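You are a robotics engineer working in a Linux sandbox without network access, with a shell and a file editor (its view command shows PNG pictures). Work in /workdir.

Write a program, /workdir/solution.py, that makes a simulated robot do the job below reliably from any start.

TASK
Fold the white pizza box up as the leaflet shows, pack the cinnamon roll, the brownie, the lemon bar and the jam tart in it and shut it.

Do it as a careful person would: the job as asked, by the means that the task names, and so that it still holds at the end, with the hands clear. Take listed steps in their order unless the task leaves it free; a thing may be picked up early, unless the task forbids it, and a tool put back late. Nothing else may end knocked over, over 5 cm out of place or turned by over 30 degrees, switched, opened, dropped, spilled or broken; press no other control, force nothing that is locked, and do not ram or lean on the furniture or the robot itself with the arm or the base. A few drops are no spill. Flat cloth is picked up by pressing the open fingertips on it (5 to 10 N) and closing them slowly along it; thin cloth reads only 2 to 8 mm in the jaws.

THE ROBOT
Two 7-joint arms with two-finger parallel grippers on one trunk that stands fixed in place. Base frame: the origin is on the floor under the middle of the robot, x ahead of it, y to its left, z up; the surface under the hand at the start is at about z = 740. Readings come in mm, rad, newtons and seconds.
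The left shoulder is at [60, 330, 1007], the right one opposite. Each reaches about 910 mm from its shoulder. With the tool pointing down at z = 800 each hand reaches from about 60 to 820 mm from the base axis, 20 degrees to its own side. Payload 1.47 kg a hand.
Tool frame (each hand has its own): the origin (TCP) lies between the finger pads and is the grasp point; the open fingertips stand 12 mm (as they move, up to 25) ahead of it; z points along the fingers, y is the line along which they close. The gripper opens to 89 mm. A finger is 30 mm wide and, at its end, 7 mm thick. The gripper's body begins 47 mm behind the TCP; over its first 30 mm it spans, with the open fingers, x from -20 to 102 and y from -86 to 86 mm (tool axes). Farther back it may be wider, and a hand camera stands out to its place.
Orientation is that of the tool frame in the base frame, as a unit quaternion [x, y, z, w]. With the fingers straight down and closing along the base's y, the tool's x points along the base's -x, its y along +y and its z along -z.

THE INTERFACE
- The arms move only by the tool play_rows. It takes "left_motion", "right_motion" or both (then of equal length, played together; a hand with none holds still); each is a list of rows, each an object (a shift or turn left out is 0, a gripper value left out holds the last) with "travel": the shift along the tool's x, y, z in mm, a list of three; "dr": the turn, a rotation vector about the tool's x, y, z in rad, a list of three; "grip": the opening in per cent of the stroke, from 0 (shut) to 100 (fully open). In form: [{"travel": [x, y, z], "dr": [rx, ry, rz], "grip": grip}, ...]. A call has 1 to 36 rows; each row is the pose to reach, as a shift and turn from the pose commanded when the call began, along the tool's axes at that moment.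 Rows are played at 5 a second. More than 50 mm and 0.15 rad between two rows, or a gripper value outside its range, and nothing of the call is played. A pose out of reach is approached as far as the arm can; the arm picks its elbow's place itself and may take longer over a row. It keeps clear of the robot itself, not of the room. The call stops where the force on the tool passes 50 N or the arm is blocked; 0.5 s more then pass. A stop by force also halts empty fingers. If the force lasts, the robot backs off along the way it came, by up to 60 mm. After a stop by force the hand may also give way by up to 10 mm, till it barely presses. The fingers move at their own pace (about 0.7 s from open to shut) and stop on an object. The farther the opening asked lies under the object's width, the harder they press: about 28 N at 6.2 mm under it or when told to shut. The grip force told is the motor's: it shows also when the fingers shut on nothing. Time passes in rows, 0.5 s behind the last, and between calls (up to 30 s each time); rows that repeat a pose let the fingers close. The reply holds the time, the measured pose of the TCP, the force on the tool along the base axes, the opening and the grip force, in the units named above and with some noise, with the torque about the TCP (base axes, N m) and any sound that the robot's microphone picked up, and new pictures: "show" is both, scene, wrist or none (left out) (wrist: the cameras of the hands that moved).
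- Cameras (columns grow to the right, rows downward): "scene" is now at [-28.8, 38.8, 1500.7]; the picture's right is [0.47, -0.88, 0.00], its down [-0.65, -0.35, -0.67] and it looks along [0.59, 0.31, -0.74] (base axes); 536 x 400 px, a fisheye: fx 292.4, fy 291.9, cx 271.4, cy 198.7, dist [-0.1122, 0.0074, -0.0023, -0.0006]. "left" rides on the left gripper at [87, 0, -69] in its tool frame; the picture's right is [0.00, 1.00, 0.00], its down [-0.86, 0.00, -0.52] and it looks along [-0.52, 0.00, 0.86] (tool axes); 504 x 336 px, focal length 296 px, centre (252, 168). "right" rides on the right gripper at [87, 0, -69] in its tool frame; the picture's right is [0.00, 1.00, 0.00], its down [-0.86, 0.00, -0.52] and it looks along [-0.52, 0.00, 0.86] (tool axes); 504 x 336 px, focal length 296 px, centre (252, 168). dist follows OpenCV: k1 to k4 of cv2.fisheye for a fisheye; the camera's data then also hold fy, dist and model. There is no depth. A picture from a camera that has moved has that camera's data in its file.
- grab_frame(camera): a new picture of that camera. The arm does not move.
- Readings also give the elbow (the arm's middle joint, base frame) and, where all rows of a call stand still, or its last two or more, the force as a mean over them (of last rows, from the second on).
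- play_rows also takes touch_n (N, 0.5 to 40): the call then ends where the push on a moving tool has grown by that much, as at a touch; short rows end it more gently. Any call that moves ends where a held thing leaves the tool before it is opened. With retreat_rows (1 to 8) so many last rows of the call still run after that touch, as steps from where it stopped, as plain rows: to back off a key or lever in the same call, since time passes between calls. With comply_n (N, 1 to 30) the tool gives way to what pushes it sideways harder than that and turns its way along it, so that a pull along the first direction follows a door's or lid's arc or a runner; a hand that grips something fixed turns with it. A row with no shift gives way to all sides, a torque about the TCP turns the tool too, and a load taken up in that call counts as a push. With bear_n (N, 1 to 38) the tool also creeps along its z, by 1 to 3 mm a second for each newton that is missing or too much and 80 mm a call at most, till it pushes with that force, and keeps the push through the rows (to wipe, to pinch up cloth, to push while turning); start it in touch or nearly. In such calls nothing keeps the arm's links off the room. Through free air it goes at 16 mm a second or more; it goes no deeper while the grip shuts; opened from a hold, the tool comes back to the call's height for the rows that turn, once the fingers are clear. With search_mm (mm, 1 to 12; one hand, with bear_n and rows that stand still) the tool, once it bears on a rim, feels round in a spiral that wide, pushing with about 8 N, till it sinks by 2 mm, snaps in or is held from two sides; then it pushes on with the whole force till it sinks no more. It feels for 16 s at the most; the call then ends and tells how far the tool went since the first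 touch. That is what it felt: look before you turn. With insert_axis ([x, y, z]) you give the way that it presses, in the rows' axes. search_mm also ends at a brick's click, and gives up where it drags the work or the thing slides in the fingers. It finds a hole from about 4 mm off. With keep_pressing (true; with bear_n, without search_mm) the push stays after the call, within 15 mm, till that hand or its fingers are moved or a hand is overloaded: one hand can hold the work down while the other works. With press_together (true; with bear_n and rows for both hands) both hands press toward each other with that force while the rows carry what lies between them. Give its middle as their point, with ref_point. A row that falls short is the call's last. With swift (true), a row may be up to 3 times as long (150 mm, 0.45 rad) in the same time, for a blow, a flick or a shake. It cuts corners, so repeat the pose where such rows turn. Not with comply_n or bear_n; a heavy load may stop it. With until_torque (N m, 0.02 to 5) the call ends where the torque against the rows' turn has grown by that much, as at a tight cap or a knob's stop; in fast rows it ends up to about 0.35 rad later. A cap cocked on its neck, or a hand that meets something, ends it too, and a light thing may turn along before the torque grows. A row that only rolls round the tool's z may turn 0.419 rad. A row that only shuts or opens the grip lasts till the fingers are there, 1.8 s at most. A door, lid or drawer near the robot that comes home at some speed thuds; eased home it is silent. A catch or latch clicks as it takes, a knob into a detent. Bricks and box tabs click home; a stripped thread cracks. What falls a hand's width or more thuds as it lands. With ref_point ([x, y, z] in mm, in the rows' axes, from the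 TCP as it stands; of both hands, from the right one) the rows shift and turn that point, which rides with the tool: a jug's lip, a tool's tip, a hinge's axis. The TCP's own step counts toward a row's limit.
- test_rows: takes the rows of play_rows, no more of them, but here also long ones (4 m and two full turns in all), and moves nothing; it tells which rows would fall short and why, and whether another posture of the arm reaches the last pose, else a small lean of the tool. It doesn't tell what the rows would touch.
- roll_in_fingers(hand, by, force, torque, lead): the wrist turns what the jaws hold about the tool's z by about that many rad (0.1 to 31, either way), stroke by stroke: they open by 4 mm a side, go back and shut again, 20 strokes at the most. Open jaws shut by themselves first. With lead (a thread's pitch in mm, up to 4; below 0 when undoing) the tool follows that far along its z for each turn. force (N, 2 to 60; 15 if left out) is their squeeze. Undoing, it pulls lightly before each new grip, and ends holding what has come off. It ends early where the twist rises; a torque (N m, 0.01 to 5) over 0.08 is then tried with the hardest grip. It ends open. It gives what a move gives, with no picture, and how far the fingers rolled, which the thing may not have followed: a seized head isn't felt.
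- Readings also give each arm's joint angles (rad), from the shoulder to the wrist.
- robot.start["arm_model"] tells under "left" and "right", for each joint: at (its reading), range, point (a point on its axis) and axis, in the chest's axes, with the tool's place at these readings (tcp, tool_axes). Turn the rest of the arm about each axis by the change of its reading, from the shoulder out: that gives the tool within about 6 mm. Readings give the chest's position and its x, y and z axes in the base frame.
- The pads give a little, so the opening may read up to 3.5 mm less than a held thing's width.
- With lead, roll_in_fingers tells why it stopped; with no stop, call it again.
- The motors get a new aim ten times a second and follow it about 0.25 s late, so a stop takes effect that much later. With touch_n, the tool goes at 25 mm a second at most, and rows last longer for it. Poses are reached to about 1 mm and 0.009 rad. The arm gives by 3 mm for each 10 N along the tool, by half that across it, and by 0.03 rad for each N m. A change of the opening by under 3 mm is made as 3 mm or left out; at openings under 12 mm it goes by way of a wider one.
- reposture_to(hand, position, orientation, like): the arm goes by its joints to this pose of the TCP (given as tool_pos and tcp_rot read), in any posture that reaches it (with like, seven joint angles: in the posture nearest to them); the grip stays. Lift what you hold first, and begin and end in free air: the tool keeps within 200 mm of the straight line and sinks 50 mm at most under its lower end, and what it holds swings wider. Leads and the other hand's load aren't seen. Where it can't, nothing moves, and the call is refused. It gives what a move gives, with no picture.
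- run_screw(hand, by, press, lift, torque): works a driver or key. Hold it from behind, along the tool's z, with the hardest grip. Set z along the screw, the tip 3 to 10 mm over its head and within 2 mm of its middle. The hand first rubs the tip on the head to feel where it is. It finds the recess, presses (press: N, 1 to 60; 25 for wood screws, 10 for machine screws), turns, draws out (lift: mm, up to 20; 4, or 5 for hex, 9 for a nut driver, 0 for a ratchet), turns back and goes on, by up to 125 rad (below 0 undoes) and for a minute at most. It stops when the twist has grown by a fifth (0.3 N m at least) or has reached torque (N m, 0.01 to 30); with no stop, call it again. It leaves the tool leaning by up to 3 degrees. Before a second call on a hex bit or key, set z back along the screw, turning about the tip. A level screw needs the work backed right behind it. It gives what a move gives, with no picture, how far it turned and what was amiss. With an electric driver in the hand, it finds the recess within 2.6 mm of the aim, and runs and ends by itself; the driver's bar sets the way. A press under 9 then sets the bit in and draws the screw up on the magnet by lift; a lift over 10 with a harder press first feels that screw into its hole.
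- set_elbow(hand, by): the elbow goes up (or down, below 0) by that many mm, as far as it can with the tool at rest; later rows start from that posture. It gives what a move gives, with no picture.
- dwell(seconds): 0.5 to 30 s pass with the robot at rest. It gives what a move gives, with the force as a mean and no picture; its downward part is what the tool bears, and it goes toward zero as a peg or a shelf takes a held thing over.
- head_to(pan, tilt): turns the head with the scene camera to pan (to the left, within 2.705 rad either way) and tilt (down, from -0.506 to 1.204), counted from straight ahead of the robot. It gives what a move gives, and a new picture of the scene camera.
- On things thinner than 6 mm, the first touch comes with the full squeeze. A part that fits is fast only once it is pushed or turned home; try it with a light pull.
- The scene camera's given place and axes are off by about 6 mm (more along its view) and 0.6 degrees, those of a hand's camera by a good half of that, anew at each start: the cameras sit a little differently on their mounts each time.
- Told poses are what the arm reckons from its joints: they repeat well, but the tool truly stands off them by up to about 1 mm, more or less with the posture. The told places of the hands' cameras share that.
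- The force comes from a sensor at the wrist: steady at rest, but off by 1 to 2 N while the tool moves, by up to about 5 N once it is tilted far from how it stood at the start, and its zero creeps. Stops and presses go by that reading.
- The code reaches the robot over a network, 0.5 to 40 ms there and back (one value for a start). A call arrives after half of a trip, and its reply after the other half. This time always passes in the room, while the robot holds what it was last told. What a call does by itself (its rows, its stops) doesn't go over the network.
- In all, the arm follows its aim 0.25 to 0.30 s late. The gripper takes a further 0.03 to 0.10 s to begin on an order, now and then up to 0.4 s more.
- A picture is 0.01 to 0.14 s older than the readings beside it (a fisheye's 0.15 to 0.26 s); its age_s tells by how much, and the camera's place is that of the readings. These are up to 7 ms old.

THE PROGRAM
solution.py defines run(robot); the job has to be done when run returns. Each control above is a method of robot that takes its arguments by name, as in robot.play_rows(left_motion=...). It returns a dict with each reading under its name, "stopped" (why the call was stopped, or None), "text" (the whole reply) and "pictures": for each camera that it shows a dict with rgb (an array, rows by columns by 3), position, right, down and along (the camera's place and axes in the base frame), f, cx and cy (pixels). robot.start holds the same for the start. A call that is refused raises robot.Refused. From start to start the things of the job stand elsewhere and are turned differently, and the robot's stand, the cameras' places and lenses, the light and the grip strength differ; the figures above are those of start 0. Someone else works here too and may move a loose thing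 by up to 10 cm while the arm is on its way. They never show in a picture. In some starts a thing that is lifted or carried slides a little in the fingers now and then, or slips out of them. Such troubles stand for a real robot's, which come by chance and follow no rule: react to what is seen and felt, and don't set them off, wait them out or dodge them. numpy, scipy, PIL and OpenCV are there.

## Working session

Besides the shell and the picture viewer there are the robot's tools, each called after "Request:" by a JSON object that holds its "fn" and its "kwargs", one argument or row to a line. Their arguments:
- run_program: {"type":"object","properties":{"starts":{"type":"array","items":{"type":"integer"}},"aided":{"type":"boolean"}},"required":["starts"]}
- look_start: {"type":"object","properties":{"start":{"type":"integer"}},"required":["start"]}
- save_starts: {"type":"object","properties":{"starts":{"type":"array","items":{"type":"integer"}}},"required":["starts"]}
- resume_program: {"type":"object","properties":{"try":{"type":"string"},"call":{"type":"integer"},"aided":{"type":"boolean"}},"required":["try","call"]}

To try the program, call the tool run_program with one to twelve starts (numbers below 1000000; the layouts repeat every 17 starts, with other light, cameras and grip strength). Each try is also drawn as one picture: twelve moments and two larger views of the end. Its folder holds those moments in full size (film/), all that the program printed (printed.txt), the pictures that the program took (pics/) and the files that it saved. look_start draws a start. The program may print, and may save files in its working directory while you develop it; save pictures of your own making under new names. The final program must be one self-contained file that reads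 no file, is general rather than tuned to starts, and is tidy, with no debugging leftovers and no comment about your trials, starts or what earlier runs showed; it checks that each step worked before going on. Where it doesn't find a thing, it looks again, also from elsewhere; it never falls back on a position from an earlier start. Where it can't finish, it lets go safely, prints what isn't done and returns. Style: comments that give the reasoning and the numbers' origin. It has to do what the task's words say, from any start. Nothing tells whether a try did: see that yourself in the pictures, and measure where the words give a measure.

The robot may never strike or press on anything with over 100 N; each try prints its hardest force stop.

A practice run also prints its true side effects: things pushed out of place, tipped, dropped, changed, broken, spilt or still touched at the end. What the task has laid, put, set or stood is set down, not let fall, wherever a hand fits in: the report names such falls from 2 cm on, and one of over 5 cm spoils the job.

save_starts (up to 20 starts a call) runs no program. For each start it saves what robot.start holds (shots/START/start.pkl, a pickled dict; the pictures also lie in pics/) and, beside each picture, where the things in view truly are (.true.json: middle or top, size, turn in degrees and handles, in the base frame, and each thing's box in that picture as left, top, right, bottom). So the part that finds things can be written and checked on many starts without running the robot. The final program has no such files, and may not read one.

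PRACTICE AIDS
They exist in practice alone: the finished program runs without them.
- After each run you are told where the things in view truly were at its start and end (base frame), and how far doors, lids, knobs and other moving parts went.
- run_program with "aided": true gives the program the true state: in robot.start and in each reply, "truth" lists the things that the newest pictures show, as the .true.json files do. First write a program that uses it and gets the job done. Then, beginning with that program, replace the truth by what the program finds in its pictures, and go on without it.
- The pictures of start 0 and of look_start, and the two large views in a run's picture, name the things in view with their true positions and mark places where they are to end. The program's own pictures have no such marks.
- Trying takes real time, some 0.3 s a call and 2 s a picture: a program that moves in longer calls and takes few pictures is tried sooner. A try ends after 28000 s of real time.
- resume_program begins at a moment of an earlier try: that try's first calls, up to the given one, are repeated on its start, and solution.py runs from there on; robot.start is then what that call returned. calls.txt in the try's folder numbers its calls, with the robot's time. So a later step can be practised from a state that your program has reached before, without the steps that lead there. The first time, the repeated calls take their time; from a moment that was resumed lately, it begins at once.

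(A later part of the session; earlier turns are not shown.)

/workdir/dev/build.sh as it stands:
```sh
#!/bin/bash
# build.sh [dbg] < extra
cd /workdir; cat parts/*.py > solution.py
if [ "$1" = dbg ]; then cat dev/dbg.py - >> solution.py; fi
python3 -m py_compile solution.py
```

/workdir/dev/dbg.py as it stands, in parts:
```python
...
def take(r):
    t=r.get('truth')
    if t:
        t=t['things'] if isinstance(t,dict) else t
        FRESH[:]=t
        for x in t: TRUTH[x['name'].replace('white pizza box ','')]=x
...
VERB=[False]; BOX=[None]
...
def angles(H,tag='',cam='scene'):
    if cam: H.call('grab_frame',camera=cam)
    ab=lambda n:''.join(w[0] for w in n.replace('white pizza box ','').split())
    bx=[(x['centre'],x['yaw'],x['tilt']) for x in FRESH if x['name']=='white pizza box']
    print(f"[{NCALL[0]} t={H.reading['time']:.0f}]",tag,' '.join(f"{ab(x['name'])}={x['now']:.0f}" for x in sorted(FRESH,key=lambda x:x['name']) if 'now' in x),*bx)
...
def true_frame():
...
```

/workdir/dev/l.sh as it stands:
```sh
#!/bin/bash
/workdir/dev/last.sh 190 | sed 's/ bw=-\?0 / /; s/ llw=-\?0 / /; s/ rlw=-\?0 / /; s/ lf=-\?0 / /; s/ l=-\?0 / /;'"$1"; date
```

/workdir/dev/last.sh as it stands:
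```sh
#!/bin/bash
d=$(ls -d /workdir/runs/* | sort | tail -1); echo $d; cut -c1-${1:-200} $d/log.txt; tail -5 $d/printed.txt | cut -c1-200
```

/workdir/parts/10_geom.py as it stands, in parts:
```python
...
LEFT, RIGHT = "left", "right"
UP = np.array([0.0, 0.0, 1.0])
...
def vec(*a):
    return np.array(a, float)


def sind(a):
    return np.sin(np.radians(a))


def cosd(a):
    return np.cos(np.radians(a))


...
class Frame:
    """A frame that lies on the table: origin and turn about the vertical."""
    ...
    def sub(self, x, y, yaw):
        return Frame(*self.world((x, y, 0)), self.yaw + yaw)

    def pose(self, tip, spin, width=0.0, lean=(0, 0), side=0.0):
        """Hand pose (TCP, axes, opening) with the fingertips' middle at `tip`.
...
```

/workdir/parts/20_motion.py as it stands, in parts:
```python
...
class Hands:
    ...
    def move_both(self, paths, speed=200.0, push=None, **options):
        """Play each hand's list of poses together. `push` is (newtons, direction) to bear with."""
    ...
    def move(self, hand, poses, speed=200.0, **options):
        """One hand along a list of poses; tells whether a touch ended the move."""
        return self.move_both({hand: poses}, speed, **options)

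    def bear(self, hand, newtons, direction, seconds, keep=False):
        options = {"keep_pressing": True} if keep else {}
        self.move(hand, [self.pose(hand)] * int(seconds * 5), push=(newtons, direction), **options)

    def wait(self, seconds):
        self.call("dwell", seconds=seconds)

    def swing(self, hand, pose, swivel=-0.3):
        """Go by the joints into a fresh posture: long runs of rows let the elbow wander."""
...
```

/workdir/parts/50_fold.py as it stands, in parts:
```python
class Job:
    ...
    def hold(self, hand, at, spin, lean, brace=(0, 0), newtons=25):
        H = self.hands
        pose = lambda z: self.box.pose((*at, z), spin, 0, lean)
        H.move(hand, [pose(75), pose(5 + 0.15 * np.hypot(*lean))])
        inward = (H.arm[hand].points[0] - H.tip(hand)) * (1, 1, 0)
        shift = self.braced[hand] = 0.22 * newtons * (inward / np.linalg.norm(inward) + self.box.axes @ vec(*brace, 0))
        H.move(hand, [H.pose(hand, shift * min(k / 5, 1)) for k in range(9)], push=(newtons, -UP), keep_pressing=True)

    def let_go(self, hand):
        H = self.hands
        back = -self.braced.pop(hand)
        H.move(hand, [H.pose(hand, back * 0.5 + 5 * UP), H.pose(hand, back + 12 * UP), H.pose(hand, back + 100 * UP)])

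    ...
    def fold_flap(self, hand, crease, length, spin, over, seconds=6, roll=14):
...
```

```bash
cd /workdir; for n in 022 025 027 028 032 033 034; do echo "=== $n"; sed -n '/^def true_frame/,$p' runs/${n}_start2/solution.py | tail -n +9; done
```

```text
=== 022
def run(robot):
    take(robot.start); J=Job(robot); H=J.hands
    def loc(cam='scene'):
        angles(H,cam=cam); J.box=BOX[0]=true_frame() or J.box; return J.box
    B=J.box=BOX[0]=Frame(433,136,740,2)
    cr=B.sub(-81.4,0,180).sub(0,10,0)
    H.swing(RIGHT,cr.pose((55,60,120),-90,36,(6,0)))
    H.swing(LEFT,B.pose((40,15,90),190,0,(20,20))); J.hold(LEFT,(40,15),190,(20,20),(-1,0))
    B=loc(); cr=B.sub(-81.4,0,180).sub(0,10,0)
    J.fold_flap(RIGHT,cr,47.5,-90,151,7); 
    J.let_go(LEFT); B=loc()
    cr=B.sub(81.4,0,0).sub(0,10,0)
    H.swing(LEFT,cr.pose((55,60,120),270,36,(6,0)))
    H.swing(RIGHT,B.pose((-25,-15,100),-180,0,(-8,-28)),-.7); J.hold(RIGHT,(-25,-15),-180,(-8,-28),(1,0))
    B=loc(); cr=B.sub(81.4,0,0).sub(0,10,0)
    J.fold_flap(LEFT,cr,47.5,270,151,7); 
    J.let_go(RIGHT); B=loc()
    H.swing(LEFT,B.pose((119,135,100),180,0,(0,12)))
    H.swing(RIGHT,B.pose((0,-50,100),180,0,(0,-15)))
    J.hold(RIGHT,(0,-50),180,(0,-15))
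    for su in (1,-1): J.fold_ear(LEFT,su,1)
    J.let_go(RIGHT)
    H.move_both({RIGHT:[B.pose((-119,-135,100),180,0,(0,-12))],LEFT:[B.pose((0,55,100),180,0,(0,15))]})
    B=loc()
    J.hold(LEFT,(0,55),180,(0,15),(0,-1))
    for su in (-1,1): J.fold_ear(RIGHT,su,-1)
    H.move(RIGHT,[B.pose((0,-180,90),180,36,(0,-6))])
    B=loc()
    J.front_wall(RIGHT)
    VERB[0]=True
    J.roll_over(RIGHT)
    J.let_go(LEFT); loc()
=== 025
def run(robot):
    take(robot.start); J=Job(robot); H=J.hands; VERB[0]=True
    B=J.box=BOX[0]=Frame(437,135,740,3); H.asked[LEFT]=0; H.asked[RIGHT]=40; J.braced[LEFT]=vec(-4,-3,0)
    crease = B.sub(0, -86.6, -90); hand=RIGHT
    inner = lambda s, z, w=0, lean=0: crease.pose((-s, 0, z), -90, w, (lean, 0), -w / 2)
    def mid(s,z,w,lean):
        p=crease.pose((-s,0,z),-90,18,(lean,0)); return p[0],p[1],w
    H.aim={RIGHT:inner(32,53,40)}
    H.move(hand, [inner(36, 42, 42), inner(38, 28, 44), inner(36, 18, 41), inner(30, 9, 35,-3), inner(24, 6, 29,-5)], 30)
    angles(H,'150','right')
    H.move(hand, [mid(8, 7, 0,-5)]*5, 30)
    angles(H,'sq','right')
    for l,s,z in ((0,7,8),(5,5,9),(10,4,10),(5,3,10),(0,3,10)):
        H.move(hand, [mid(s, z, 0,l)]*2, 30)
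        angles(H,f'lean{l}','right')
    H.move(hand, [inner(16, 10, 26, 0)])
    angles(H,'open','right')
    H.move(hand, [inner(16, 80, 26, 0)], 100)
    angles(H,'out','right')
    angles(H,'out')
=== 027
def run(robot):
    take(robot.start); J=Job(robot); H=J.hands; VERB[0]=True
    B=J.box=BOX[0]=Frame(438,134,740,3); H.asked[LEFT]=0; H.asked[RIGHT]=26; J.braced[LEFT]=vec(-4,-3,0)
    crease = B.sub(0, -86.6, -90); hand=RIGHT
    P=lambda s,z,w=0,spin=-90,lean=0: crease.pose((-s,0,z),spin,w,(lean,0))
    def mid(s,z,w,lean):
        p=crease.pose((-s,0,z),-90,12,(lean,0)); return p[0],p[1],w
    H.move(hand,[P(3,60,26),P(3,7,26)],80)
    H.move(hand, [mid(3, 7, 0,0)]*5, 30); angles(H,'sq','right')
    for l,s,z in ((0,0,7),(-4,1,7),(-8,2,6),(0,3,7)):
        H.move(hand, [mid(s, z, 0,l)]*2, 30)
        angles(H,f'lean{l}','right')
    H.move(hand,[P(3,7,26)]); angles(H,'open','right')
    H.move(hand,[P(3,75,26),P(4,75),P(4,55)])
    for n in (8,20):
        H.bear(hand,n,-UP,1.4); angles(H,f'press{n}','right')
    H.move(hand,[H.pose(hand,30*UP)])
    angles(H,'out','right')
=== 028
def run(robot):
    take(robot.start); J=Job(robot); H=J.hands
    def loc(cam='scene'):
        angles(H,cam=cam); J.box=BOX[0]=true_frame() or J.box; return J.box
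    B=J.box=BOX[0]=Frame(438,133,740,3); H.asked[LEFT]=0; H.asked[RIGHT]=0; J.braced[LEFT]=vec(-4,-3,0)
    H.move(RIGHT,[H.pose(RIGHT,50*UP)])
    J.let_go(LEFT); B=loc()
    H.swing(LEFT,B.pose((40,215,90),190,0,(20,20))); J.hold(LEFT,(40,215),190,(20,20),(-1,0))
    cr=B.sub(-76.5,200,180)
    H.swing(RIGHT,cr.pose((50,30,120),-90,36,(6,0)))
    J.fold_flap(RIGHT,cr,39.5,-90,160,7)
    J.let_go(LEFT); B=loc()
    cr=B.sub(76.5,225,0)
    H.swing(LEFT,cr.pose((50,60,120),270,36,(6,0)))
    H.swing(RIGHT,B.pose((-15,195,100),-180,0,(-8,-28)),-.7); J.hold(RIGHT,(-15,195),-180,(-8,-28),(1,0))
    B=loc(); cr=B.sub(76.5,225,0)
    J.fold_flap(LEFT,cr,39.5,270,160,7)
    J.let_go(RIGHT); B=loc()
    cr=B.sub(0,297,90)
    H.swing(LEFT,cr.pose((50,0,120),90,36,(6,0)))
    J.hold(RIGHT,(0,185),-180,(0,-28),(0,1))
    B=loc(); cr=B.sub(0,297,90)
    J.fold_flap(LEFT,cr,39,90,178,9,0)
    J.let_go(RIGHT); B=loc()
=== 032
def lid_point(a,b,s,n):
    return (86.6+46.7*cosd(a)+s*cosd(a+b)-n*sind(a+b), 1.3+46.7*sind(a)+s*sind(a+b)+n*cosd(a+b))
def run(robot):
    take(robot.start); J=Job(robot); H=J.hands; VERB[0]=True
    def loc(cam='scene'):
        angles(H,cam=cam); J.box=BOX[0]=true_frame() or J.box; return J.box
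    B=J.box=BOX[0]=Frame(438,137,740,3); H.asked[RIGHT]=0
    R=lambda z,w: B.pose((-81.4,-42,z),-270,w,(0,-20))
    H.move(RIGHT,[B.pose((0,100,110),-180,24,(0,-10))]); H.swing(RIGHT,R(100,24)); H.move(RIGHT,[R(20,24)])
    H.move(RIGHT,[H.pose(RIGHT,width=0)]*4)
    wing=lambda a,w,n=19,b=0: B.pose((75.5,*lid_point(a,b,80,n)),90,w,(0,42-a-b))
    H.swing(LEFT,wing(0,26,90))
    H.move(LEFT,[wing(0,26)],100)
    H.move(LEFT,[H.pose(LEFT,width=0)]*4); angles(H,'gripped')
    H.move(LEFT,[wing(a,0) for a in range(10,81,10)],100); H.wait(3); angles(H,'raised')
    H.move(LEFT,[wing(a,0) for a in (65,55,45)],100); angles(H,'back')
    H.move(LEFT,[H.pose(LEFT,width=26)]*2)
    H.move(LEFT,[wing(45,26,70),H.pose(LEFT,(0,0,120))]); angles(H,'free')
    tip=lambda v,z,lean: B.pose((0,v+6*cosd(lean),z-6*sind(lean)),180,0,(0,lean))
    blade=lambda a,b,lean,s,n=-1.3: tip(*lid_point(a,b,s,n),lean)
    H.swing(LEFT,tip(330,220,30))
    H.move(LEFT,[blade(12,0,45,200),blade(14,0,45,148)])
    H.move(LEFT,[blade(a,b,45,s) for a,b,s in ((25,0,146),(35,0,144),(37,10,142),(38,22,138),(40,35,130),(40,48,115))],80); angles(H,'88')
    H.move(LEFT,[blade(40,48,47,60),blade(42,46,47,14)],60); angles(H,'low')
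    H.move(LEFT,[blade(55,35,47,12),blade(70,30,45,12),blade(85,28,45,12),blade(95,25,42,12)],30); angles(H,'wall')
    H.wait(7); angles(H,'wall')
    H.move(LEFT,[blade(70,30,45,12),blade(45,30,47,12),blade(40,30,47,12,-12)],30); angles(H,'relaxed')
    H.move(RIGHT,[H.pose(RIGHT,width=24)]*2)
    H.move(RIGHT,[R(85,24),B.pose((-60,-140,90),-270,0,(0,-25))],120)
    H.move(RIGHT,[B.pose((0,-130,70),-180,0,(0,-25)),B.pose((0,-105,42),-180,0,(0,-40)),B.pose((0,-93,38),-180,0,(0,-40))],120); angles(H,'stop')
    H.move(LEFT,[blade(55,30,47,12),blade(70,28,45,12),blade(85,26,45,12),blade(97,22,42,14)],30); angles(H,'wall')
    H.move(LEFT,[blade(97,35,32,20),blade(97,48,25,25)],30); angles(H,'55')
    for b in (58,66,74,80,85):
        H.move(LEFT,[blade(97,b,15,25+(b-48)*.6)],20); angles(H,f'{b}')
    H.move(LEFT,[blade(90,91,8,135)],30); angles(H,'slid')
    H.bear(LEFT,12,-UP,2); H.wait(8); angles(H,'pressed')
    H.move(LEFT,[H.pose(LEFT,(0,0,25))],20); angles(H,'25up')
    H.move(LEFT,[H.pose(LEFT,(0,80,130))],60); angles(H,'off')
    H.move(RIGHT,[H.pose(RIGHT,(0,-40,80))],60); H.wait(5); angles(H,'off')
=== 033
def lid_point(a,b,s,n):
    return (86.6+46.7*cosd(a)+s*cosd(a+b)-n*sind(a+b), 1.3+46.7*sind(a)+s*sind(a+b)+n*cosd(a+b))
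def run(robot):
    take(robot.start); J=Job(robot); H=J.hands; VERB[0]=True
    B=J.box=BOX[0]=Frame(438,135,740,3); H.asked[RIGHT]=0; H.asked[LEFT]=0
    tip=lambda v,z,lean: B.pose((0,v+6*cosd(lean),z-6*sind(lean)),180,0,(0,lean))
    blade=lambda a,b,lean,s,n=-1.3: tip(*lid_point(a,b,s,n),lean)
    H.move(LEFT,[blade(50,8,55,70,-12)],80)
    H.move(LEFT,[blade(60,10,55,66),blade(75,14,50,58),blade(90,18,42,50)],30); angles(H,'wall')
    H.move(LEFT,[blade(92,30,32,46),blade(92,42,25,44)],30); angles(H,'42')
    for b,s in ((55,50),(65,57),(74,64),(80,72),(85,80),(90,88)):
        H.move(LEFT,[blade(90,b,12,s)],20); angles(H,f'{b}')
    H.move(LEFT,[blade(90,91,8,135)],30); angles(H,'slid')
    H.bear(LEFT,12,-UP,2); H.wait(8); angles(H,'pressed')
    H.move(LEFT,[H.pose(LEFT,(0,0,25))],20); angles(H,'25up')
    H.move(LEFT,[H.pose(LEFT,(0,80,130))],60); angles(H,'off')
    H.move(RIGHT,[H.pose(RIGHT,(0,-40,80))],60); H.wait(5); angles(H,'off')
=== 034
def lid_point(a,b,s,n):
    return (86.6+46.7*cosd(a)+s*cosd(a+b)-n*sind(a+b), 1.3+46.7*sind(a)+s*sind(a+b)+n*cosd(a+b))
def run(robot):
    take(robot.start); J=Job(robot); H=J.hands; VERB[0]=False
    H.asked[RIGHT]=0; H.asked[LEFT]=0
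    H.move(RIGHT,[H.pose(RIGHT,(0,-40,100))],100)
    items={'cinnamon roll':((687,-223),51,28,-152+45),'brownie':((582,-182),46,23,-147),'lemon bar':((646,-148),52,22,-156),'jam tart':((623,-257),52,20,-152+45)}
    for n,((x,y),w,h,yaw) in items.items():
        F=Frame(x,y,744,0)
        if n=='lemon bar': yaw+=90; w=42
        if n=='jam tart': yaw=-152
        if n=='cinnamon roll': yaw=-152
        P=lambda z,w: F.pose((0,0,z),yaw,w)
        H.swing(RIGHT,P(110,70)); H.move(RIGHT,[P(100,66)]); H.call('grab_frame',camera='right')
        H.move(RIGHT,[P(5,w+14)],100)
        for t in (w+6,w+2,w-1,w-4):
            H.move(RIGHT,[P(5,t)]*3); r=H.reading
            print(n,'asked',t,'w',r['right_grip_width'],'g',r['right_finger_force'],H.force(RIGHT))
            if r['right_finger_force']>3.0: break
        H.wait(1); f0=H.force(RIGHT)
        H.move(RIGHT,[H.pose(RIGHT,(0,0,15))],40); H.wait(2); r=H.reading; print('lifted',r['right_grip_width'],r['right_finger_force'],r['right_force'],f0)
        H.call('grab_frame',camera='right'); print([(t['name'],t['centre']) for t in FRESH if t['name']==n])
        H.move(RIGHT,[H.pose(RIGHT,(0,0,-15))],40); H.move(RIGHT,[P(5,w+12)]*2); H.move(RIGHT,[P(100,w+12)])
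    print(H.reading['text']); print(H.reading.keys())
```

View /workdir/start0/pics/000_scene.png

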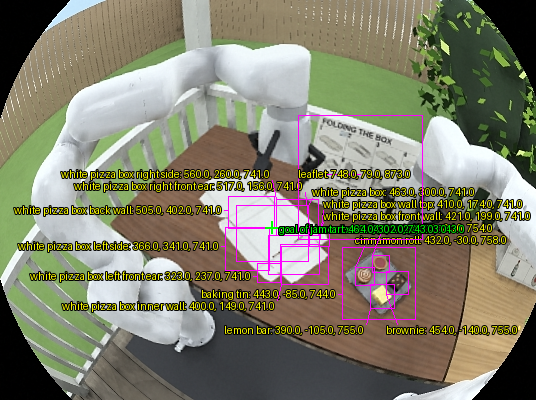

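```bash
cd /workdir; cat > dev/x35.py <<'E'
def lid_point(a,b,s,n):
    return (86.6+46.7*cosd(a)+s*cosd(a+b)-n*sind(a+b), 1.3+46.7*sind(a)+s*sind(a+b)+n*cosd(a+b))
def run(robot):
    take(robot.start); J=Job(robot); H=J.hands
    def loc(cam='scene'):
        angles(H,cam=cam); J.box=BOX[0]=true_frame() or J.box; return J.box
    B=J.box=BOX[0]=Frame(438,133,740,3); H.asked[LEFT]=0; H.asked[RIGHT]=0; J.braced[LEFT]=vec(-4,-3,0)
    H.move(RIGHT,[H.pose(RIGHT,50*UP)])
    J.let_go(LEFT); B=loc()
    cr=B.sub(-76.5,200,180)
    H.swing(RIGHT,cr.pose((50,60,120),-90,36,(6,0)))
    H.swing(LEFT,B.pose((40,215,90),190,0,(20,20))); J.hold(LEFT,(40,215),190,(20,20),(-1,0))
    J.fold_flap(RIGHT,cr,39.5,-90,153,7)
    J.let_go(LEFT); B=loc()
    cr=B.sub(76.5,225,0)
    H.swing(LEFT,cr.pose((50,60,120),270,36,(6,0)))
    H.swing(RIGHT,B.pose((-15,195,100),-180,0,(-8,-28)),-.7); J.hold(RIGHT,(-15,195),-180,(-8,-28),(1,0))
    B=loc(); cr=B.sub(76.5,225,0)
    J.fold_flap(LEFT,cr,39.5,270,153,7)
    J.let_go(RIGHT); B=loc()
    cr=B.sub(0,297,90)
    H.swing(LEFT,cr.pose((50,0,120),90,36,(6,0)))
    J.hold(RIGHT,(0,185),-180,(0,-28),(0,1))
    B=loc(); cr=B.sub(0,297,90)
    J.fold_flap(LEFT,cr,39,90,125,7,0)
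    J.let_go(RIGHT); B=loc()
    VERB[0]=True
    R=lambda z,w: B.pose((-81.4,-42,z),-270,w,(0,-20))
    H.move(RIGHT,[B.pose((0,100,110),-180,24,(0,-10))]); H.swing(RIGHT,R(100,24)); H.move(RIGHT,[R(20,24)])
    H.move(RIGHT,[H.pose(RIGHT,width=0)]*4)
    wing=lambda a,w,n=19,b=0,s=80: B.pose((76,*lid_point(a,b,s,n)),90,w,(0,52-a-b))
    H.swing(LEFT,wing(0,26,90))
    H.move(LEFT,[wing(0,26)],100)
    H.move(LEFT,[H.pose(LEFT,width=0)]*4); angles(H,'gripped')
    H.move(LEFT,[wing(a,0) for a in range(12,97,12)],100); H.wait(7); angles(H,'raised')
    H.move(LEFT,[wing(a,0) for a in (84,72,62,54)],100); angles(H,'back')
    H.move(LEFT,[H.pose(LEFT,width=26)]*2)
    H.move(LEFT,[wing(54,26,70),H.pose(LEFT,(0,0,120))]); angles(H,'free')
    H.move(RIGHT,[H.pose(RIGHT,width=24)]*2)
    H.move(RIGHT,[R(85,24),B.pose((-60,-140,90),-270,0,(0,-25))],120); B=loc()
E
dev/build.sh dbg < dev/x35.py
```

```text
(no output)
```

Request:
{"fn": "resume_program", "kwargs": {
  "try": "runs/027_start2",
  "call": 122,
  "aided": true
}}

```text
start 2: the program crashed; ended at 196 s after 4 calls; force stops 0; side effects: none; picture: runs/035_start2/film.png
truly, at the start (base frame, mm): white pizza box middle [435.0, 121.0, 741.0], turned 8.0 degrees; cinnamon roll middle [687.0, -223.0, 758.0], turned -152.0 degrees; white pizza box inside top [434.0, 122.0, 743.0], turned 8.0 degrees; brownie middle [582.0, -182.0, 755.0], turned -147.0 degrees; lemon bar middle [646.0, -148.0, 755.0], turned -156.0 degrees; jam tart middle [623.0, -257.0, 754.0], turned -152.0 degrees; white pizza box front wall middle [450.0, 12.0, 741.0], turned to -0.0 degrees (shut 90.0, open 0.0); white pizza box right side middle [539.0, 135.0, 741.0], turned to 0.0 degrees (shut 90.0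, open 0.0); white pizza box wall top middle [453.0, -15.0, 741.0], turned to -0.0 degrees (shut 90.0, open 0.0); white pizza box right front ear middle [554.0, 24.0, 741.0], turned to -0.0 degrees (shut 90.0, open 0.0); white pizza box left side middle [330.0, 106.0, 741.0], turned to 0.0 degrees (shut 90.0, open 0.0); white pizza box inner wall middle [457.0, -41.0, 741.0], turned to 0.0 degrees (shut 90.0, open 0.0); white pizza box left front ear middle [346.0, -5.0, 741.0], turned to -0.0 degrees (shut 90.0, open 0.0); white pizza box back wall middle [420.0, 230.0, 741.0], turned to -0.0 degrees (shut 90.0, open 0.0); white pizza box right back ear middle [524.0, 244.0, 741.0], turned to 0.0 degrees (shut 90.0, open 0.0); white pizza box left back ear middle [316.0, 215.0, 741.0], turned to 0.0 degrees (shut 90.0, open 0.0)
truly, at the end (base frame, mm): white pizza box middle [437.0, 135.0, 741.0], turned 3.0 degrees; cinnamon roll middle [687.0, -223.0, 758.0], turned -152.0 degrees; white pizza box inside top [437.0, 136.0, 743.0], turned 3.0 degrees; brownie middle [582.0, -182.0, 755.0], turned -147.0 degrees; lemon bar middle [646.0, -148.0, 755.0], turned -156.0 degrees; jam tart middle [623.0, -257.0, 754.0], turned -152.0 degrees; white pizza box wall top middle [442.0, 51.0, 789.0], turned to 85.2 degrees (shut 90.0, open 0.0); white pizza box right back ear middle [487.0, 226.0, 765.0], turned to 79.5 degrees (shut 90.0, open 0.0); white pizza box left back ear middle [376.0, 218.0, 765.0], turned to 81.3 degrees (shut 90.0, open 0.0); white pizza box inner wall middle [442.0, 55.0, 766.0], turned to 93.9 degrees (shut 90.0, open 0.0); white pizza box front wall middle [442.0, 48.0, 765.0], turned to 89.4 degrees (shut 90.0, open 0.0); white pizza box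 back wall middle [430.0, 245.0, 741.0], turned to 0.0 degrees (shut 90.0, open 0.0); white pizza box right front ear middle [494.0, 54.0, 766.0], turned to 89.6 degrees (shut 90.0, open 0.0); white pizza box right side middle [519.0, 139.0, 765.0], turned to 89.0 degrees (shut 90.0, open 0.0); white pizza box left side middle [355.0, 130.0, 765.0], turned to 89.0 degrees (shut 90.0, open 0.0); white pizza box lid middle [424.0, 349.0, 741.0], turned to -0.0 degrees (shut 90.0, open 0.0)
truly, parts that move: white pizza box front wall turns from 90 (shut) to 0 (open) degrees: -0 at the start, -0 to 89.4 on the way, 89.4 at the end; white pizza box right side turns from 90 (shut) to 0 (open) degrees: 0 at the start, 0 to 89 on the way, 89 at the end; white pizza box wall top turns from 90 (shut) to 0 (open) degrees: -0 at the start, -0 to 85.2 on the way, 85.2 at the end; white pizza box right front ear turns from 90 (shut) to 0 (open) degrees: -0 at the start, -0 to 89.6 on the way, 89.6 at the end; white pizza box left side turns from 90 (shut) to 0 (open) degrees: 0 at the start, 0 to 89 on the way, 89 at the end; white pizza box inner wall turns from 90 (shut) to 0 (open) degrees: 0 at the start, 0 to 93.9 on the way, 93.9 at the end; white pizza box left front ear turns from 90 (shut) to 0 (open) degrees: -0 at the start, -0 to -0 on the way, -0 at the end; white pizza box back wall turns from 90 (shut) to 0 (open) degrees: -0 at the start, -0 to -0 on the way, 0 at the end
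Traceback (most recent call last):
  File "solution.py", line 377, in run
    H.swing(RIGHT,cr.pose((50,60,120),-90,36,(6,0)))
    ~~~~~~~^^^^^^^^^^^^^^^^^^^^^^^^^^^^^^^^^^^^^^^^^
  File "solution.py", line 205, in swing
    self.call("reposture_to", hand=hand, position=pose[0].tolist(),
    ~~~~~~~~~^^^^^^^^^^^^^^^^^^^^^^^^^^^^^^^^^^^^^^^^^^^^^^^^^^^^^^
  File "solution.py", line 333, in _dbgcall
    r=_call(self,name,**args); take(r)
  File "solution.py", line 128, in call
    reply = getattr(self.robot, name)(**args)
Refused: it found no way there; nothing moved
```

```bash
cd /workdir; dev/l.sh; tail -3 runs/035*/calls.txt
```

```text
/workdir/runs/035_start2
[2 t=196]  fw=89 iw=94 lbe=81 ls=89 rbe=80 rfe=90 rs=89 wt=85 ([437.0, 135.0, 741.0], 3.0, 0)
           ~~~~~~~~~~~~^^
Refused: it found no way there; nothing moved
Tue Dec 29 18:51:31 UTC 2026
123 194.7 s play_rows
124 196.3 s play_rows
125 196.3 s grab_frame
```

```bash
cd /workdir; python3 - <<'E'
s=open('dev/x35.py').read()
a="    H.swing(RIGHT,cr.pose((50,60,120),-90,36,(6,0)))\n"
b="    H.swing(LEFT,B.pose((40,215,90),190,0,(20,20))); J.hold(LEFT,(40,215),190,(20,20),(-1,0))\n"
s=s.replace(a+b,b+a)
open('dev/x35.py','w').write(s)
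E
dev/build.sh dbg < dev/x35.py
```

```text
(no output)
```

Request:
{"fn": "resume_program", "kwargs": {
  "try": "runs/027_start2",
  "call": 122,
  "aided": true
}}

```text
start 2: the program ran to its end; ended at 321 s after 71 calls; force stops 0; side effects: none; picture: runs/036_start2/film.png
truly, at the start (base frame, mm): white pizza box middle [435.0, 121.0, 741.0], turned 8.0 degrees; cinnamon roll middle [687.0, -223.0, 758.0], turned -152.0 degrees; white pizza box inside top [434.0, 122.0, 743.0], turned 8.0 degrees; brownie middle [582.0, -182.0, 755.0], turned -147.0 degrees; lemon bar middle [646.0, -148.0, 755.0], turned -156.0 degrees; jam tart middle [623.0, -257.0, 754.0], turned -152.0 degrees; white pizza box front wall middle [450.0, 12.0, 741.0], turned to -0.0 degrees (shut 90.0, open 0.0); white pizza box right side middle [539.0, 135.0, 741.0], turned to 0.0 degrees (shut 90.0, open 0.0); white pizza box wall top middle [453.0, -15.0, 741.0], turned to -0.0 degrees (shut 90.0, open 0.0); white pizza box right front ear middle [554.0, 24.0, 741.0], turned to -0.0 degrees (shut 90.0, open 0.0); white pizza box left side middle [330.0, 106.0, 741.0], turned to 0.0 degrees (shut 90.0, open 0.0); white pizza box inner wall middle [457.0, -41.0, 741.0], turned to 0.0 degrees (shut 90.0, open 0.0); white pizza box left front ear middle [346.0, -5.0, 741.0], turned to -0.0 degrees (shut 90.0, open 0.0); white pizza box back wall middle [420.0, 230.0, 741.0], turned to -0.0 degrees (shut 90.0, open 0.0); white pizza box right back ear middle [524.0, 244.0, 741.0], turned to 0.0 degrees (shut 90.0, open 0.0); white pizza box left back ear middle [316.0, 215.0, 741.0], turned to 0.0 degrees (shut 90.0, open 0.0)
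truly, at the end (base frame, mm): white pizza box middle [438.0, 138.0, 741.0], turned 3.0 degrees; white pizza box inside top [438.0, 139.0, 743.0], turned 3.0 degrees; white pizza box wall top middle [443.0, 54.0, 789.0], turned to 84.6 degrees (shut 90.0, open 0.0); white pizza box front wall middle [443.0, 51.0, 765.0], turned to 89.4 degrees (shut 90.0, open 0.0); white pizza box inner wall middle [443.0, 58.0, 766.0], turned to 94.5 degrees (shut 90.0, open 0.0); white pizza box right lid wing middle [505.0, 308.0, 846.0], turned to 90.0 degrees (shut 90.0, open 0.0); white pizza box left side middle [357.0, 133.0, 765.0], turned to 90.2 degrees (shut 90.0, open 0.0); white pizza box lid middle [428.0, 315.0, 832.0], turned to 9.3 degrees (shut 90.0, open 0.0); white pizza box left lid wing middle [352.0, 299.0, 846.0], turned to 91.9 degrees (shut 90.0, open 0.0); white pizza box right side middle [520.0, 142.0, 765.0], turned to 88.8 degrees (shut 90.0, open 0.0); white pizza box right back ear middle [489.0, 226.0, 765.0], turned to 84.4 degrees (shut 90.0, open 0.0); white pizza box left back ear middle [379.0, 219.0, 765.0], turned to 86.1 degrees (shut 90.0, open 0.0); white pizza box back wall middle [432.0, 242.0, 756.0], turned to 38.9 degrees (shut 90.0, open 0.0); leaflet middle [720.0, 259.0, 873.0], turned -77.0 degrees
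truly, parts that move: white pizza box front wall turns from 90 (shut) to 0 (open) degrees: -0 at the start, -0 to 89.4 on the way, 89.4 at the end; white pizza box right side turns from 90 (shut) to 0 (open) degrees: 0 at the start, 0 to 89 on the way, 88.8 at the end; white pizza box wall top turns from 90 (shut) to 0 (open) degrees: -0 at the start, -0 to 85.2 on the way, 84.6 at the end; white pizza box right front ear turns from 90 (shut) to 0 (open) degrees: -0 at the start, -0 to 89.9 on the way, 89.9 at the end; white pizza box left side turns from 90 (shut) to 0 (open) degrees: 0 at the start, 0 to 90.5 on the way, 90.2 at the end; white pizza box inner wall turns from 90 (shut) to 0 (open) degrees: 0 at the start, 0 to 94.5 on the way, 94.5 at the end; white pizza box left front ear turns from 90 (shut) to 0 (open) degrees: -0 at the start, -0 to -0 on the way, -0 at the end; white pizza box back wall turns from 90 (shut) to 0 (open) degrees: -0 at the start, -0.1 to 86 on the way, 38.9 at the end
```

```bash
cd /workdir; dev/l.sh; tail -3 runs/036*/calls.txt
```

```text
/workdir/runs/036_start2
[2 t=196]  fw=89 iw=94 lbe=81 ls=89 rbe=80 rfe=90 rs=89 wt=85 ([437.0, 135.0, 741.0], 3.0, 0)
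     6 run:378 t=204 gap 11 l tip [ 39.3 214.7   7.7] F [ 5.7 -0.1 26.2] w 0.0 g 22 q [ 0.   0.4 -0.3  2.1  0.5  1.1 -0.3] r tip [-126.8  139.9  119.4] F [-0.  -0.3  0.1] w 0.0 g 21 q [ 1.4 
[11 t=212] set iw=94 lbe=81 llw=7 ls=89 rbe=80 rs=89 wt=85 ([437.0, 135.0, 742.0], 3.0, 0)
[13 t=223] held fw=89 iw=94 lbe=81 llw=156 ls=89 rbe=80 rfe=90 rs=89 wt=85 ([437.0, 135.0, 742.0], 3.0, 0)
[15 t=226]  fw=89 iw=94 lbe=81 llw=92 ls=89 rbe=80 rfe=90 rs=89 wt=85 ([436.0, 135.0, 742.0], 3.0, 0)
[19 t=236]  lbe=81 llw=92 ls=89 rbe=80 rs=89 ([438.0, 137.0, 742.0], 3.0, 0)
[24 t=244] set lbe=81 llw=92 ls=89 rbe=80 rlw=12 rs=89 ([438.0, 138.0, 742.0], 3.0, 0)
[26 t=256] held iw=94 lbe=81 llw=92 ls=89 rbe=80 rs=89 wt=85 ([438.0, 138.0, 742.0], 3.0, 0)
[28 t=259]  fw=89 iw=94 lbe=81 llw=92 ls=89 rbe=80 rfe=90 rs=89 wt=85 ([438.0, 137.0, 742.0], 3.0, 0)
[31 t=267]  fw=89 iw=94 lbe=81 llw=92 ls=89 rbe=80 rlw=91 rs=89 wt=85 ([439.0, 139.0, 742.0], 3.0, 0)
[36 t=274] set fw=89 iw=94 lbe=81 llw=92 ls=89 lf=12 rbe=80 rlw=91 rs=89 wt=85 ([439.0, 140.0, 742.0], 3.0, 0)
[38 t=285] held fw=89 iw=94 lbe=81 llw=92 ls=89 rbe=80 rfe=90 rlw=91 rs=89 wt=85 ([439.0, 140.0, 742.0], 3.0, 0)
[40 t=289]  fw=89 iw=94 lbe=81 llw=92 ls=89 lf=70 rbe=80 rfe=90 rlw=91 rs=89 wt=85 ([438.0, 138.0, 742.0], 3.0, 0)
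     41 run:395 t=290 gap 102 r tip [  0.4  99.6 111.3] F [ 0.2 -0.2  0.1] w 24.0 g 0 
     42 run:395 t=292 gap 282 r tip [-81.9 -42.   99.7] F [-0.  -0.2 -0.3] w 24.0 g 0 q [ 1.1  0.1 -0.3  2.3  0.6  0.5  2. ] 
     43 run:395 t=293 gap 273 r tip [-80.4 -42.3  20.3] F [-0.  -0.4 -0.1] w 24.0 g 0 
     44 run:396 t=295 gap 272 r tip [-80.8 -42.1  21. ] F [ 0.2 -0.   0.4] w 3.1 g 25 
     45 run:398 t=298 gap 265 l tip [ 76.5 213.6  91.7] F [-0.1  0.5 -0.1] w 36.0 g 0 q [-0.2  0.4 -0.3  2.1  0.9  1.4 -2.5] 
     46 run:399 t=300 gap 263 l tip [ 76.2 214.1  20.6] F [0.1 0.5 0.3] w 25.9 g 0 
     47 run:400 t=301 gap 263 l tip [ 76.2 214.4  20.8] F [0.4 0.6 0.2] w 2.9 g 25 
[47 t=301] gripped fw=89 iw=94 lbe=81 llw=92 ls=90 lf=70 rbe=80 rfe=90 rlw=90 rs=89 wt=85 ([438.0, 138.0, 742.0], 3.0, 0)
     48 run:401 t=305 gap 13 l tip [ 77.   56.7 126.4] F [1.3 2.7 3. ] w 2.9 g 25 r tip [-82.2 -43.6  20.5] F [-2.7 -3.2  1.1] w 3.1 g 25 
     49 run:401 t=312 gap 13 l tip [ 77.1  55.9 126.6] F [2.3 2.1 2.6] w 2.9 g 25 r tip [-81.9 -43.4  20.4] F [-2.6 -3.4  1.4] w 3.1 g 26 
[49 t=312] raised bw=86 fw=89 iw=94 lbe=89 llw=92 ls=90 l=12 lf=70 rbe=89 rfe=90 rs=89 wt=85 ([438.0, 135.0, 742.0], 3.0, 0)
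     50 run:402 t=315 gap 153 l tip [ 77.1 145.9 114.8] F [1.8 2.3 1.9] w 2.9 g 25 r tip [-81.3 -42.7  20.5] F [-1.6 -2.8  0.1] w 3.1 g 25 
[50 t=315] back bw=47 fw=89 iw=94 lbe=87 llw=92 ls=90 l=9 lf=70 rbe=86 rfe=90 rlw=90 rs=89 wt=85 ([438.0, 137.0, 742.0], 3.0, 0)
     51 run:403 t=316 gap 153 l tip [ 78.  145.7 114. ] F [ 0.2  0.1 -0.2] w 25.9 g 0 
     52 run:404 t=317 gap 187 l tip [ 77.6 145.7 233.5] F [ 0.   0.1 -0.3] w 25.9 g 0 
[52 t=317] free bw=39 fw=89 iw=94 lbe=86 llw=92 ls=90 l=9 lf=70 rbe=84 rfe=90 rlw=90 rs=89 wt=85 ([438.0, 138.0, 742.0], 3.0, 0)
     53 run:405 t=318 gap 187 r tip [-81.1 -42.1  20.1] F [-0.  -0.3  0. ] w 24.0 g 0 
     54 run:406 t=321 gap 233 r tip [ -59.7 -139.8   90.1] F [-0.2 -0.4  0.1] w 0.0 g 23 
[54 t=321]  bw=39 fw=89 iw=94 lbe=86 llw=92 ls=90 l=9 rbe=84 rfe=90 rlw=90 rs=89 wt=85 ([438.0, 138.0, 741.0], 3.0, 0)
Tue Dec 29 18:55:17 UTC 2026
191 318.4 s play_rows
192 320.6 s play_rows
193 320.6 s grab_frame
```

```bash
cd /workdir; cat > dev/x37.py <<'E'
def lid_point(a,b,s,n):
    return (86.6+46.7*cosd(a)+s*cosd(a+b)-n*sind(a+b), 1.3+46.7*sind(a)+s*sind(a+b)+n*cosd(a+b))
def run(robot):
    take(robot.start); J=Job(robot); H=J.hands; VERB[0]=True
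    B=J.box=BOX[0]=Frame(438,138,740,3); H.asked[RIGHT]=0; H.asked[LEFT]=26
    H.move(RIGHT,[B.pose((0,-130,70),-180,0,(0,-25)),B.pose((0,-105,42),-180,0,(0,-40)),B.pose((0,-93,38),-180,0,(0,-40))],120); angles(H,'stop')
    tip=lambda v,z,lean: B.pose((0,v+6*cosd(lean),z-6*sind(lean)),180,0,(0,lean))
    blade=lambda a,b,lean,s,n=-1.3: tip(*lid_point(a,b,s,n),lean)
    H.move(LEFT,[B.pose((60,330,250),90,0,(0,10))])
    H.swing(LEFT,tip(330,200,30))
    H.move(LEFT,[blade(28,0,50,205),blade(30,0,50,145)])
    H.move(LEFT,[blade(42,8,50,142),blade(52,14,50,130),blade(57,18,52,100)],80); angles(H,'75')
    H.move(LEFT,[blade(62,14,55,66),blade(75,14,50,58),blade(90,18,42,50)],30); angles(H,'wall')
    H.move(LEFT,[blade(92,30,32,46),blade(92,42,25,44)],30); angles(H,'42')
    H.move(LEFT,[blade(90,55,22,52),blade(90,66,20,68)],20); angles(H,'66')
    V=lambda beta,s,lean,w: B.pose((0,*lid_point(90,90-beta,s,-1.3)),180,w,(0,lean),w/2)
    def Vs(beta,gapv=0):
        s=78
        v,z=lid_point(90,90-beta,s,-1.3); lean=np.degrees(np.arctan2(z-36,88.2-v)); w=np.hypot(z-36,88.2-v)
        return B.pose((0,v+gapv,z),180,w,(0,lean),w/2)
    H.move(LEFT,[V(24,70,19,0),V(24,70,19,40),V(24,70,19,86)],40); angles(H,'opened')
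    H.move(LEFT,[V(24,70,32,86),Vs(24)],30); angles(H,'V')
    def flap(beta,phi,r,extra=0):
        g=phi-beta; v,z=lid_point(90,90-beta,163.7,0)
        v+=-r*cosd(g)-1.3*sind(g)+extra; z+=-r*sind(g)+1.3*cosd(g)
        return B.pose((0,v-6*cosd(25),z-6*sind(25)),-180,0,(0,-25))
    H.move(RIGHT,[B.pose((0,-125,60),-180,0,(0,-35)),flap(24,70,24,-22)],80); angles(H,'before','right')
    H.move(RIGHT,[flap(24,70,24),flap(24,85,24,5)],20); angles(H,'85','right')
    H.move(RIGHT,[flap(24,100,24,7),flap(23,118,24,7)],20); angles(H,'118','right')
    H.move_both({RIGHT:[flap(17,115,24,7)],LEFT:[Vs(17)]},20); angles(H,'b17','right')
    H.move_both({RIGHT:[flap(11,110,24,7)],LEFT:[Vs(11)]},20); angles(H,'b11','right')
    H.move_both({RIGHT:[flap(11,110,24,-20)],LEFT:[Vs(9)]},20); angles(H,'retreat','right')
    top=lambda z: B.pose((0,-62,z),-180,0,(0,-20))
    H.move(RIGHT,[B.pose((0,-95,100),-180,0,(0,-20)),top(100)],60)
    H.move_both({RIGHT:[top(54)],LEFT:[Vs(3)]},25); angles(H,'down','right')
    H.bear(RIGHT,8,-UP,2); H.wait(8); angles(H,'pressed')
    H.move(RIGHT,[H.pose(RIGHT,(0,-20,80))],40); angles(H,'r off')
    H.move(LEFT,[H.pose(LEFT,(0,8,6)),H.pose(LEFT,(0,30,100))],40); angles(H,'off')
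    H.wait(20); angles(H,'20s')
E
dev/build.sh dbg < dev/x37.py
```

```text
(no output)
```

Request:
{"fn": "resume_program", "kwargs": {
  "try": "runs/036_start2",
  "call": 193,
  "aided": true
}}

```text
start 2: the program ran to its end; ended at 399 s after 41 calls; force stops 0; side effects: none; picture: runs/037_start2/film.png
truly, at the start (base frame, mm): white pizza box middle [435.0, 121.0, 741.0], turned 8.0 degrees; cinnamon roll middle [687.0, -223.0, 758.0], turned -152.0 degrees; white pizza box inside top [434.0, 122.0, 743.0], turned 8.0 degrees; brownie middle [582.0, -182.0, 755.0], turned -147.0 degrees; lemon bar middle [646.0, -148.0, 755.0], turned -156.0 degrees; jam tart middle [623.0, -257.0, 754.0], turned -152.0 degrees; white pizza box front wall middle [450.0, 12.0, 741.0], turned to -0.0 degrees (shut 90.0, open 0.0); white pizza box right side middle [539.0, 135.0, 741.0], turned to 0.0 degrees (shut 90.0, open 0.0); white pizza box wall top middle [453.0, -15.0, 741.0], turned to -0.0 degrees (shut 90.0, open 0.0); white pizza box right front ear middle [554.0, 24.0, 741.0], turned to -0.0 degrees (shut 90.0, open 0.0); white pizza box left side middle [330.0, 106.0, 741.0], turned to 0.0 degrees (shut 90.0, open 0.0); white pizza box inner wall middle [457.0, -41.0, 741.0], turned to 0.0 degrees (shut 90.0, open 0.0); white pizza box left front ear middle [346.0, -5.0, 741.0], turned to -0.0 degrees (shut 90.0, open 0.0); white pizza box back wall middle [420.0, 230.0, 741.0], turned to -0.0 degrees (shut 90.0, open 0.0); white pizza box right back ear middle [524.0, 244.0, 741.0], turned to 0.0 degrees (shut 90.0, open 0.0); white pizza box left back ear middle [316.0, 215.0, 741.0], turned to 0.0 degrees (shut 90.0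, open 0.0)
truly, at the end (base frame, mm): white pizza box middle [437.0, 133.0, 742.0], turned 3.0 degrees; white pizza box inside top [437.0, 135.0, 743.0], turned 3.0 degrees; brownie middle [582.0, -182.0, 755.0], turned -147.0 degrees; lemon bar middle [646.0, -148.0, 755.0], turned -156.0 degrees; jam tart middle [623.0, -257.0, 754.0], turned -152.0 degrees; white pizza box wall top middle [441.0, 49.0, 789.0], turned to 84.5 degrees (shut 90.0, open 0.0); white pizza box inner wall middle [441.0, 53.0, 766.0], turned to 94.5 degrees (shut 90.0, open 0.0); white pizza box front wall middle [441.0, 46.0, 765.0], turned to 89.4 degrees (shut 90.0, open 0.0); white pizza box lid flap middle [440.0, 58.0, 763.0], turned to 85.1 degrees (shut 90.0, open 0.0); white pizza box right front ear middle [493.0, 52.0, 765.0], turned to 89.6 degrees (shut 90.0, open 0.0); white pizza box back wall middle [433.0, 220.0, 765.0], turned to 87.4 degrees (shut 90.0, open 0.0); white pizza box lid middle [437.0, 140.0, 785.0], turned to 94.6 degrees (shut 90.0, open 0.0); white pizza box right back ear middle [488.0, 219.0, 765.0], turned to 89.4 degrees (shut 90.0, open 0.0); white pizza box left back ear middle [378.0, 214.0, 765.0], turned to 89.4 degrees (shut 90.0, open 0.0); white pizza box right lid wing middle [514.0, 141.0, 767.0], turned to 90.0 degrees (shut 90.0, open 0.0); white pizza box left lid wing middle [360.0, 134.0, 767.0], turned to 91.5 degrees (shut 90.0, open 0.0)
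truly, parts that move: white pizza box front wall turns from 90 (shut) to 0 (open) degrees: -0 at the start, -0 to 89.6 on the way, 89.4 at the end; white pizza box right side turns from 90 (shut) to 0 (open) degrees: 0 at the start, 0 to 89.6 on the way, 89.6 at the end; white pizza box wall top turns from 90 (shut) to 0 (open) degrees: -0 at the start, -0 to 85.2 on the way, 84.5 at the end; white pizza box right front ear turns from 90 (shut) to 0 (open) degrees: -0 at the start, -0 to 90.1 on the way, 89.6 at the end; white pizza box left side turns from 90 (shut) to 0 (open) degrees: 0 at the start, 0 to 90.5 on the way, 90.2 at the end; white pizza box inner wall turns from 90 (shut) to 0 (open) degrees: 0 at the start, 0 to 94.5 on the way, 94.5 at the end; white pizza box left front ear turns from 90 (shut) to 0 (open) degrees: -0 at the start, -0 to -0 on the way, -0 at the end; white pizza box back wall turns from 90 (shut) to 0 (open) degrees: -0 at the start, -0.1 to 90.5 on the way, 87.4 at the end
```

```bash
cd /workdir; dev/l.sh 's/ fw=89 iw=94//; s/ wt=85//'; tail -3 runs/037*/calls.txt
```

```text
/workdir/runs/037_start2
     1 run:372 t=325 gap 224 r tip [  0.2 -92.1  36.8] F [-0.2 -0.5  0. ] w 0.0 g 23 
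[1 t=325] stop bw=39 lbe=86 llw=92 ls=90 l=9 lf=70 rbe=84 rfe=90 rlw=90 rs=89 ([438.0, 138.0, 741.0], 3.0, 0)
     2 run:375 t=326 gap 373 l tip [ 60.9 329.2 250.1] F [ 0.5  0.2 -0.7] w 0.0 g 20 
     3 run:376 t=328 gap 387 l tip [  0.4 335.6 196.6] F [0.1 0.5 0.4] w 0.0 g 21 q [-0.1 -0.  -0.6  2.1  0.4  1.4 -0.7] 
     4 run:377 t=330 gap 335 l tip [  0.4 256.9  92.1] F [0.3 0.2 0.2] w 0.0 g 20 
     5 run:378 t=332 gap 230 l tip [ -0.3 143.7 131.8] F [ 0.2  0.6 -0.2] w 0.0 g 20 
[5 t=332] 75 bw=59 lbe=88 llw=92 ls=90 l=14 lf=70 rbe=87 rfe=90 rlw=90 rs=89 ([438.0, 137.0, 742.0], 3.0, 0)
     6 run:379 t=336 gap 157 l tip [ 0.5 76.2 92.2] F [-0.   1.3 -0.1] w 0.0 g 20 
[6 t=336] wall bw=89 lbe=90 llw=92 ls=90 l=18 lf=70 rbe=90 rfe=90 rs=89 ([438.0, 137.0, 742.0], 3.0, 0)
     7 run:380 t=338 gap 135 l tip [ 1.1 61.1 78.5] F [1.4 2.  2.6] w 0.0 g 20 
[7 t=338] 42 bw=90 lbe=90 llw=92 ls=90 l=42 lf=70 rbe=90 rfe=90 rs=89 ([438.0, 136.0, 741.0], 3.0, 0)
     8 run:381 t=340 gap 102 l tip [ 0.6 30.5 74.4] F [-0.2  1.5  1. ] w 0.0 g 20 r tip [  0.3 -93.   37.4] F [-0.3 -2.1  0.1] w 0.0 g 23 
[8 t=340] 66 bw=90 fw=90 iw=94 lbe=90 llw=92 ls=90 l=65 lf=70 rbe=90 rfe=90 rs=89 ([438.0, 136.0, 741.0], 3.0, 0)
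     9 run:387 t=344 gap 97 l tip [-0.1 63.3 63. ] F [0.7 1.1 0.9] w 86.0 g 0 
[9 t=344] opened bw=90 lbe=90 llw=92 ls=90 l=66 lf=70 rbe=90 rfe=90 rs=89 ([437.0, 137.0, 741.0], 3.0, 0)
     10 run:388 t=345 gap 94 l tip [-0.6 51.5 58.5] F [0.5 1.1 0.7] w 86.0 g 0 
[10 t=345] V bw=90 lbe=90 llw=92 ls=90 l=65 lf=70 rbe=90 rfe=90 rs=89 ([437.0, 136.0, 741.0], 3.0, 0)
     11 run:393 t=347 gap 98 r tip [   0.1 -107.6   95.7] F [-0.  -0.7  0.4] w 0.0 g 23 
[11 t=347] before bw=90 lbe=90 llw=92 ls=90 l=65 lf=70 rbe=90 rfe=90 rlw=90 rs=89 ([437.0, 136.0, 741.0], 3.0, 0)
     12 run:394 t=349 gap 66 l tip [-0.7 52.1 58.8] F [-0.   1.7  1.5] w 86.4 g 1 r tip [  0.  -76.6  91.7] F [-0.3 -2.9  0.5] w 0.0 g 23 
[12 t=349] 85 bw=89 lbe=90 llw=92 ls=90 l=67 lf=93 rbe=90 rfe=90 rlw=90 rs=89 ([437.0, 136.0, 741.0], 3.0, 0)
     13 run:395 t=351 gap 58 l tip [-0.  53.8 58. ] F [0.1 4.6 1. ] w 84.5 g 2 r tip [  1.2 -64.6  86.1] F [ 0.1 -6.   1.4] w 0.0 g 23 
[13 t=351] 118 bw=85 lbe=89 llw=92 ls=90 l=72 lf=128 rbe=89 rfe=90 rlw=90 rs=89 ([438.0, 137.0, 741.0], 3.0, 0)
     14 run:396 t=353 gap 48 l tip [ 0.5 50.6 54.4] F [0.1 4.9 0.5] w 84.8 g 3 r tip [  0.6 -68.8  69.1] F [ 0.1 -5.   0.3] w 0.0 g 22 
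[14 t=353] b17 bw=86 lbe=89 llw=92 ls=90 l=77 lf=131 rbe=89 rfe=90 rlw=90 rs=89 ([438.0, 136.0, 741.0], 3.0, 0)
     15 run:397 t=354 gap 42 l tip [ 0.9 49.  50.7] F [-0.3  5.5  3.1] w 83.2 g 4 r tip [  1.3 -73.1  52.3] F [ 0.2 -6.3  0.1] w 0.0 g 22 
[15 t=354] b11 bw=86 lbe=89 llw=92 ls=90 l=82 lf=126 rbe=89 rfe=90 rlw=90 rs=89 ([438.0, 136.0, 741.0], 3.0, 0)
     16 run:398 t=356 gap 62 l tip [-0.  47.  48.7] F [-0.6  0.   1.2] w 82.0 g 0 r tip [ -0.7 -97.3  52.3] F [ 0.2 -0.1  0. ] w 0.0 g 23 
[16 t=356] retreat bw=86 lbe=89 llw=92 ls=90 l=85 lf=91 rbe=89 rfe=90 rlw=90 rs=89 ([437.0, 133.0, 741.0], 3.0, 0)
     17 run:400 t=358 gap 34 r tip [  0.4 -61.6  99.9] F [ 0.1 -0.   0.3] w 0.0 g 23 
     18 run:401 t=361 gap 14 l tip [-1.1 48.3 44.6] F [ 0.1  0.1 -0.2] w 82.0 g 0 r tip [  0.2 -61.8  54.4] F [ 0.1 -0.   0.3] w 0.0 g 23 
[18 t=361] down bw=87 lbe=89 llw=92 ls=90 l=92 lf=87 rbe=90 rfe=90 rlw=90 rs=89 ([437.0, 133.0, 741.0], 3.0, 0)
     19 run:402 t=364 gap 13 r tip [  0.5 -61.3  45.8] F [-2.6 -1.   7.9] w 0.0 g 23 
     20 run:402 t=372 gap 13 r tip [  0.5 -61.3  45.8] F [-2.3 -0.6  7.8] w 0.0 g 23 
[20 t=372] pressed bw=88 lbe=89 ls=90 l=95 lf=85 rbe=90 rfe=90 rlw=90 rs=90 wt=84 ([437.0, 134.0, 741.0], 3.0, 0)
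     21 run:403 t=375 gap 45 r tip [ -0.5 -82.1 121.3] F [ 0.1 -0.   0. ] w 0.0 g 23 
[21 t=375] r off bw=87 lbe=89 ls=90 l=95 lf=85 rbe=89 rlw=90 rs=90 wt=84 ([437.0, 133.0, 742.0], 3.0, 0)
     22 run:404 t=378 gap 65 l tip [  1.   78.1 144.7] F [ 0.3 -0.1 -0.2] w 82.0 g 0 
[22 t=378] off bw=87 lbe=89 l=95 lf=85 rbe=89 rfe=90 rlw=90 rs=90 wt=84 ([437.0, 133.0, 742.0], 3.0, 0)
     23 run:405 t=399 gap 66 
[23 t=399] 20s bw=87 lbe=89 l=95 lf=85 rbe=89 rfe=90 rlw=90 rs=90 wt=84 ([437.0, 133.0, 742.0], 3.0, 0)
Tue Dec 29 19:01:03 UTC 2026
232 378.5 s grab_frame
233 399.0 s dwell
234 399.0 s grab_frame
```

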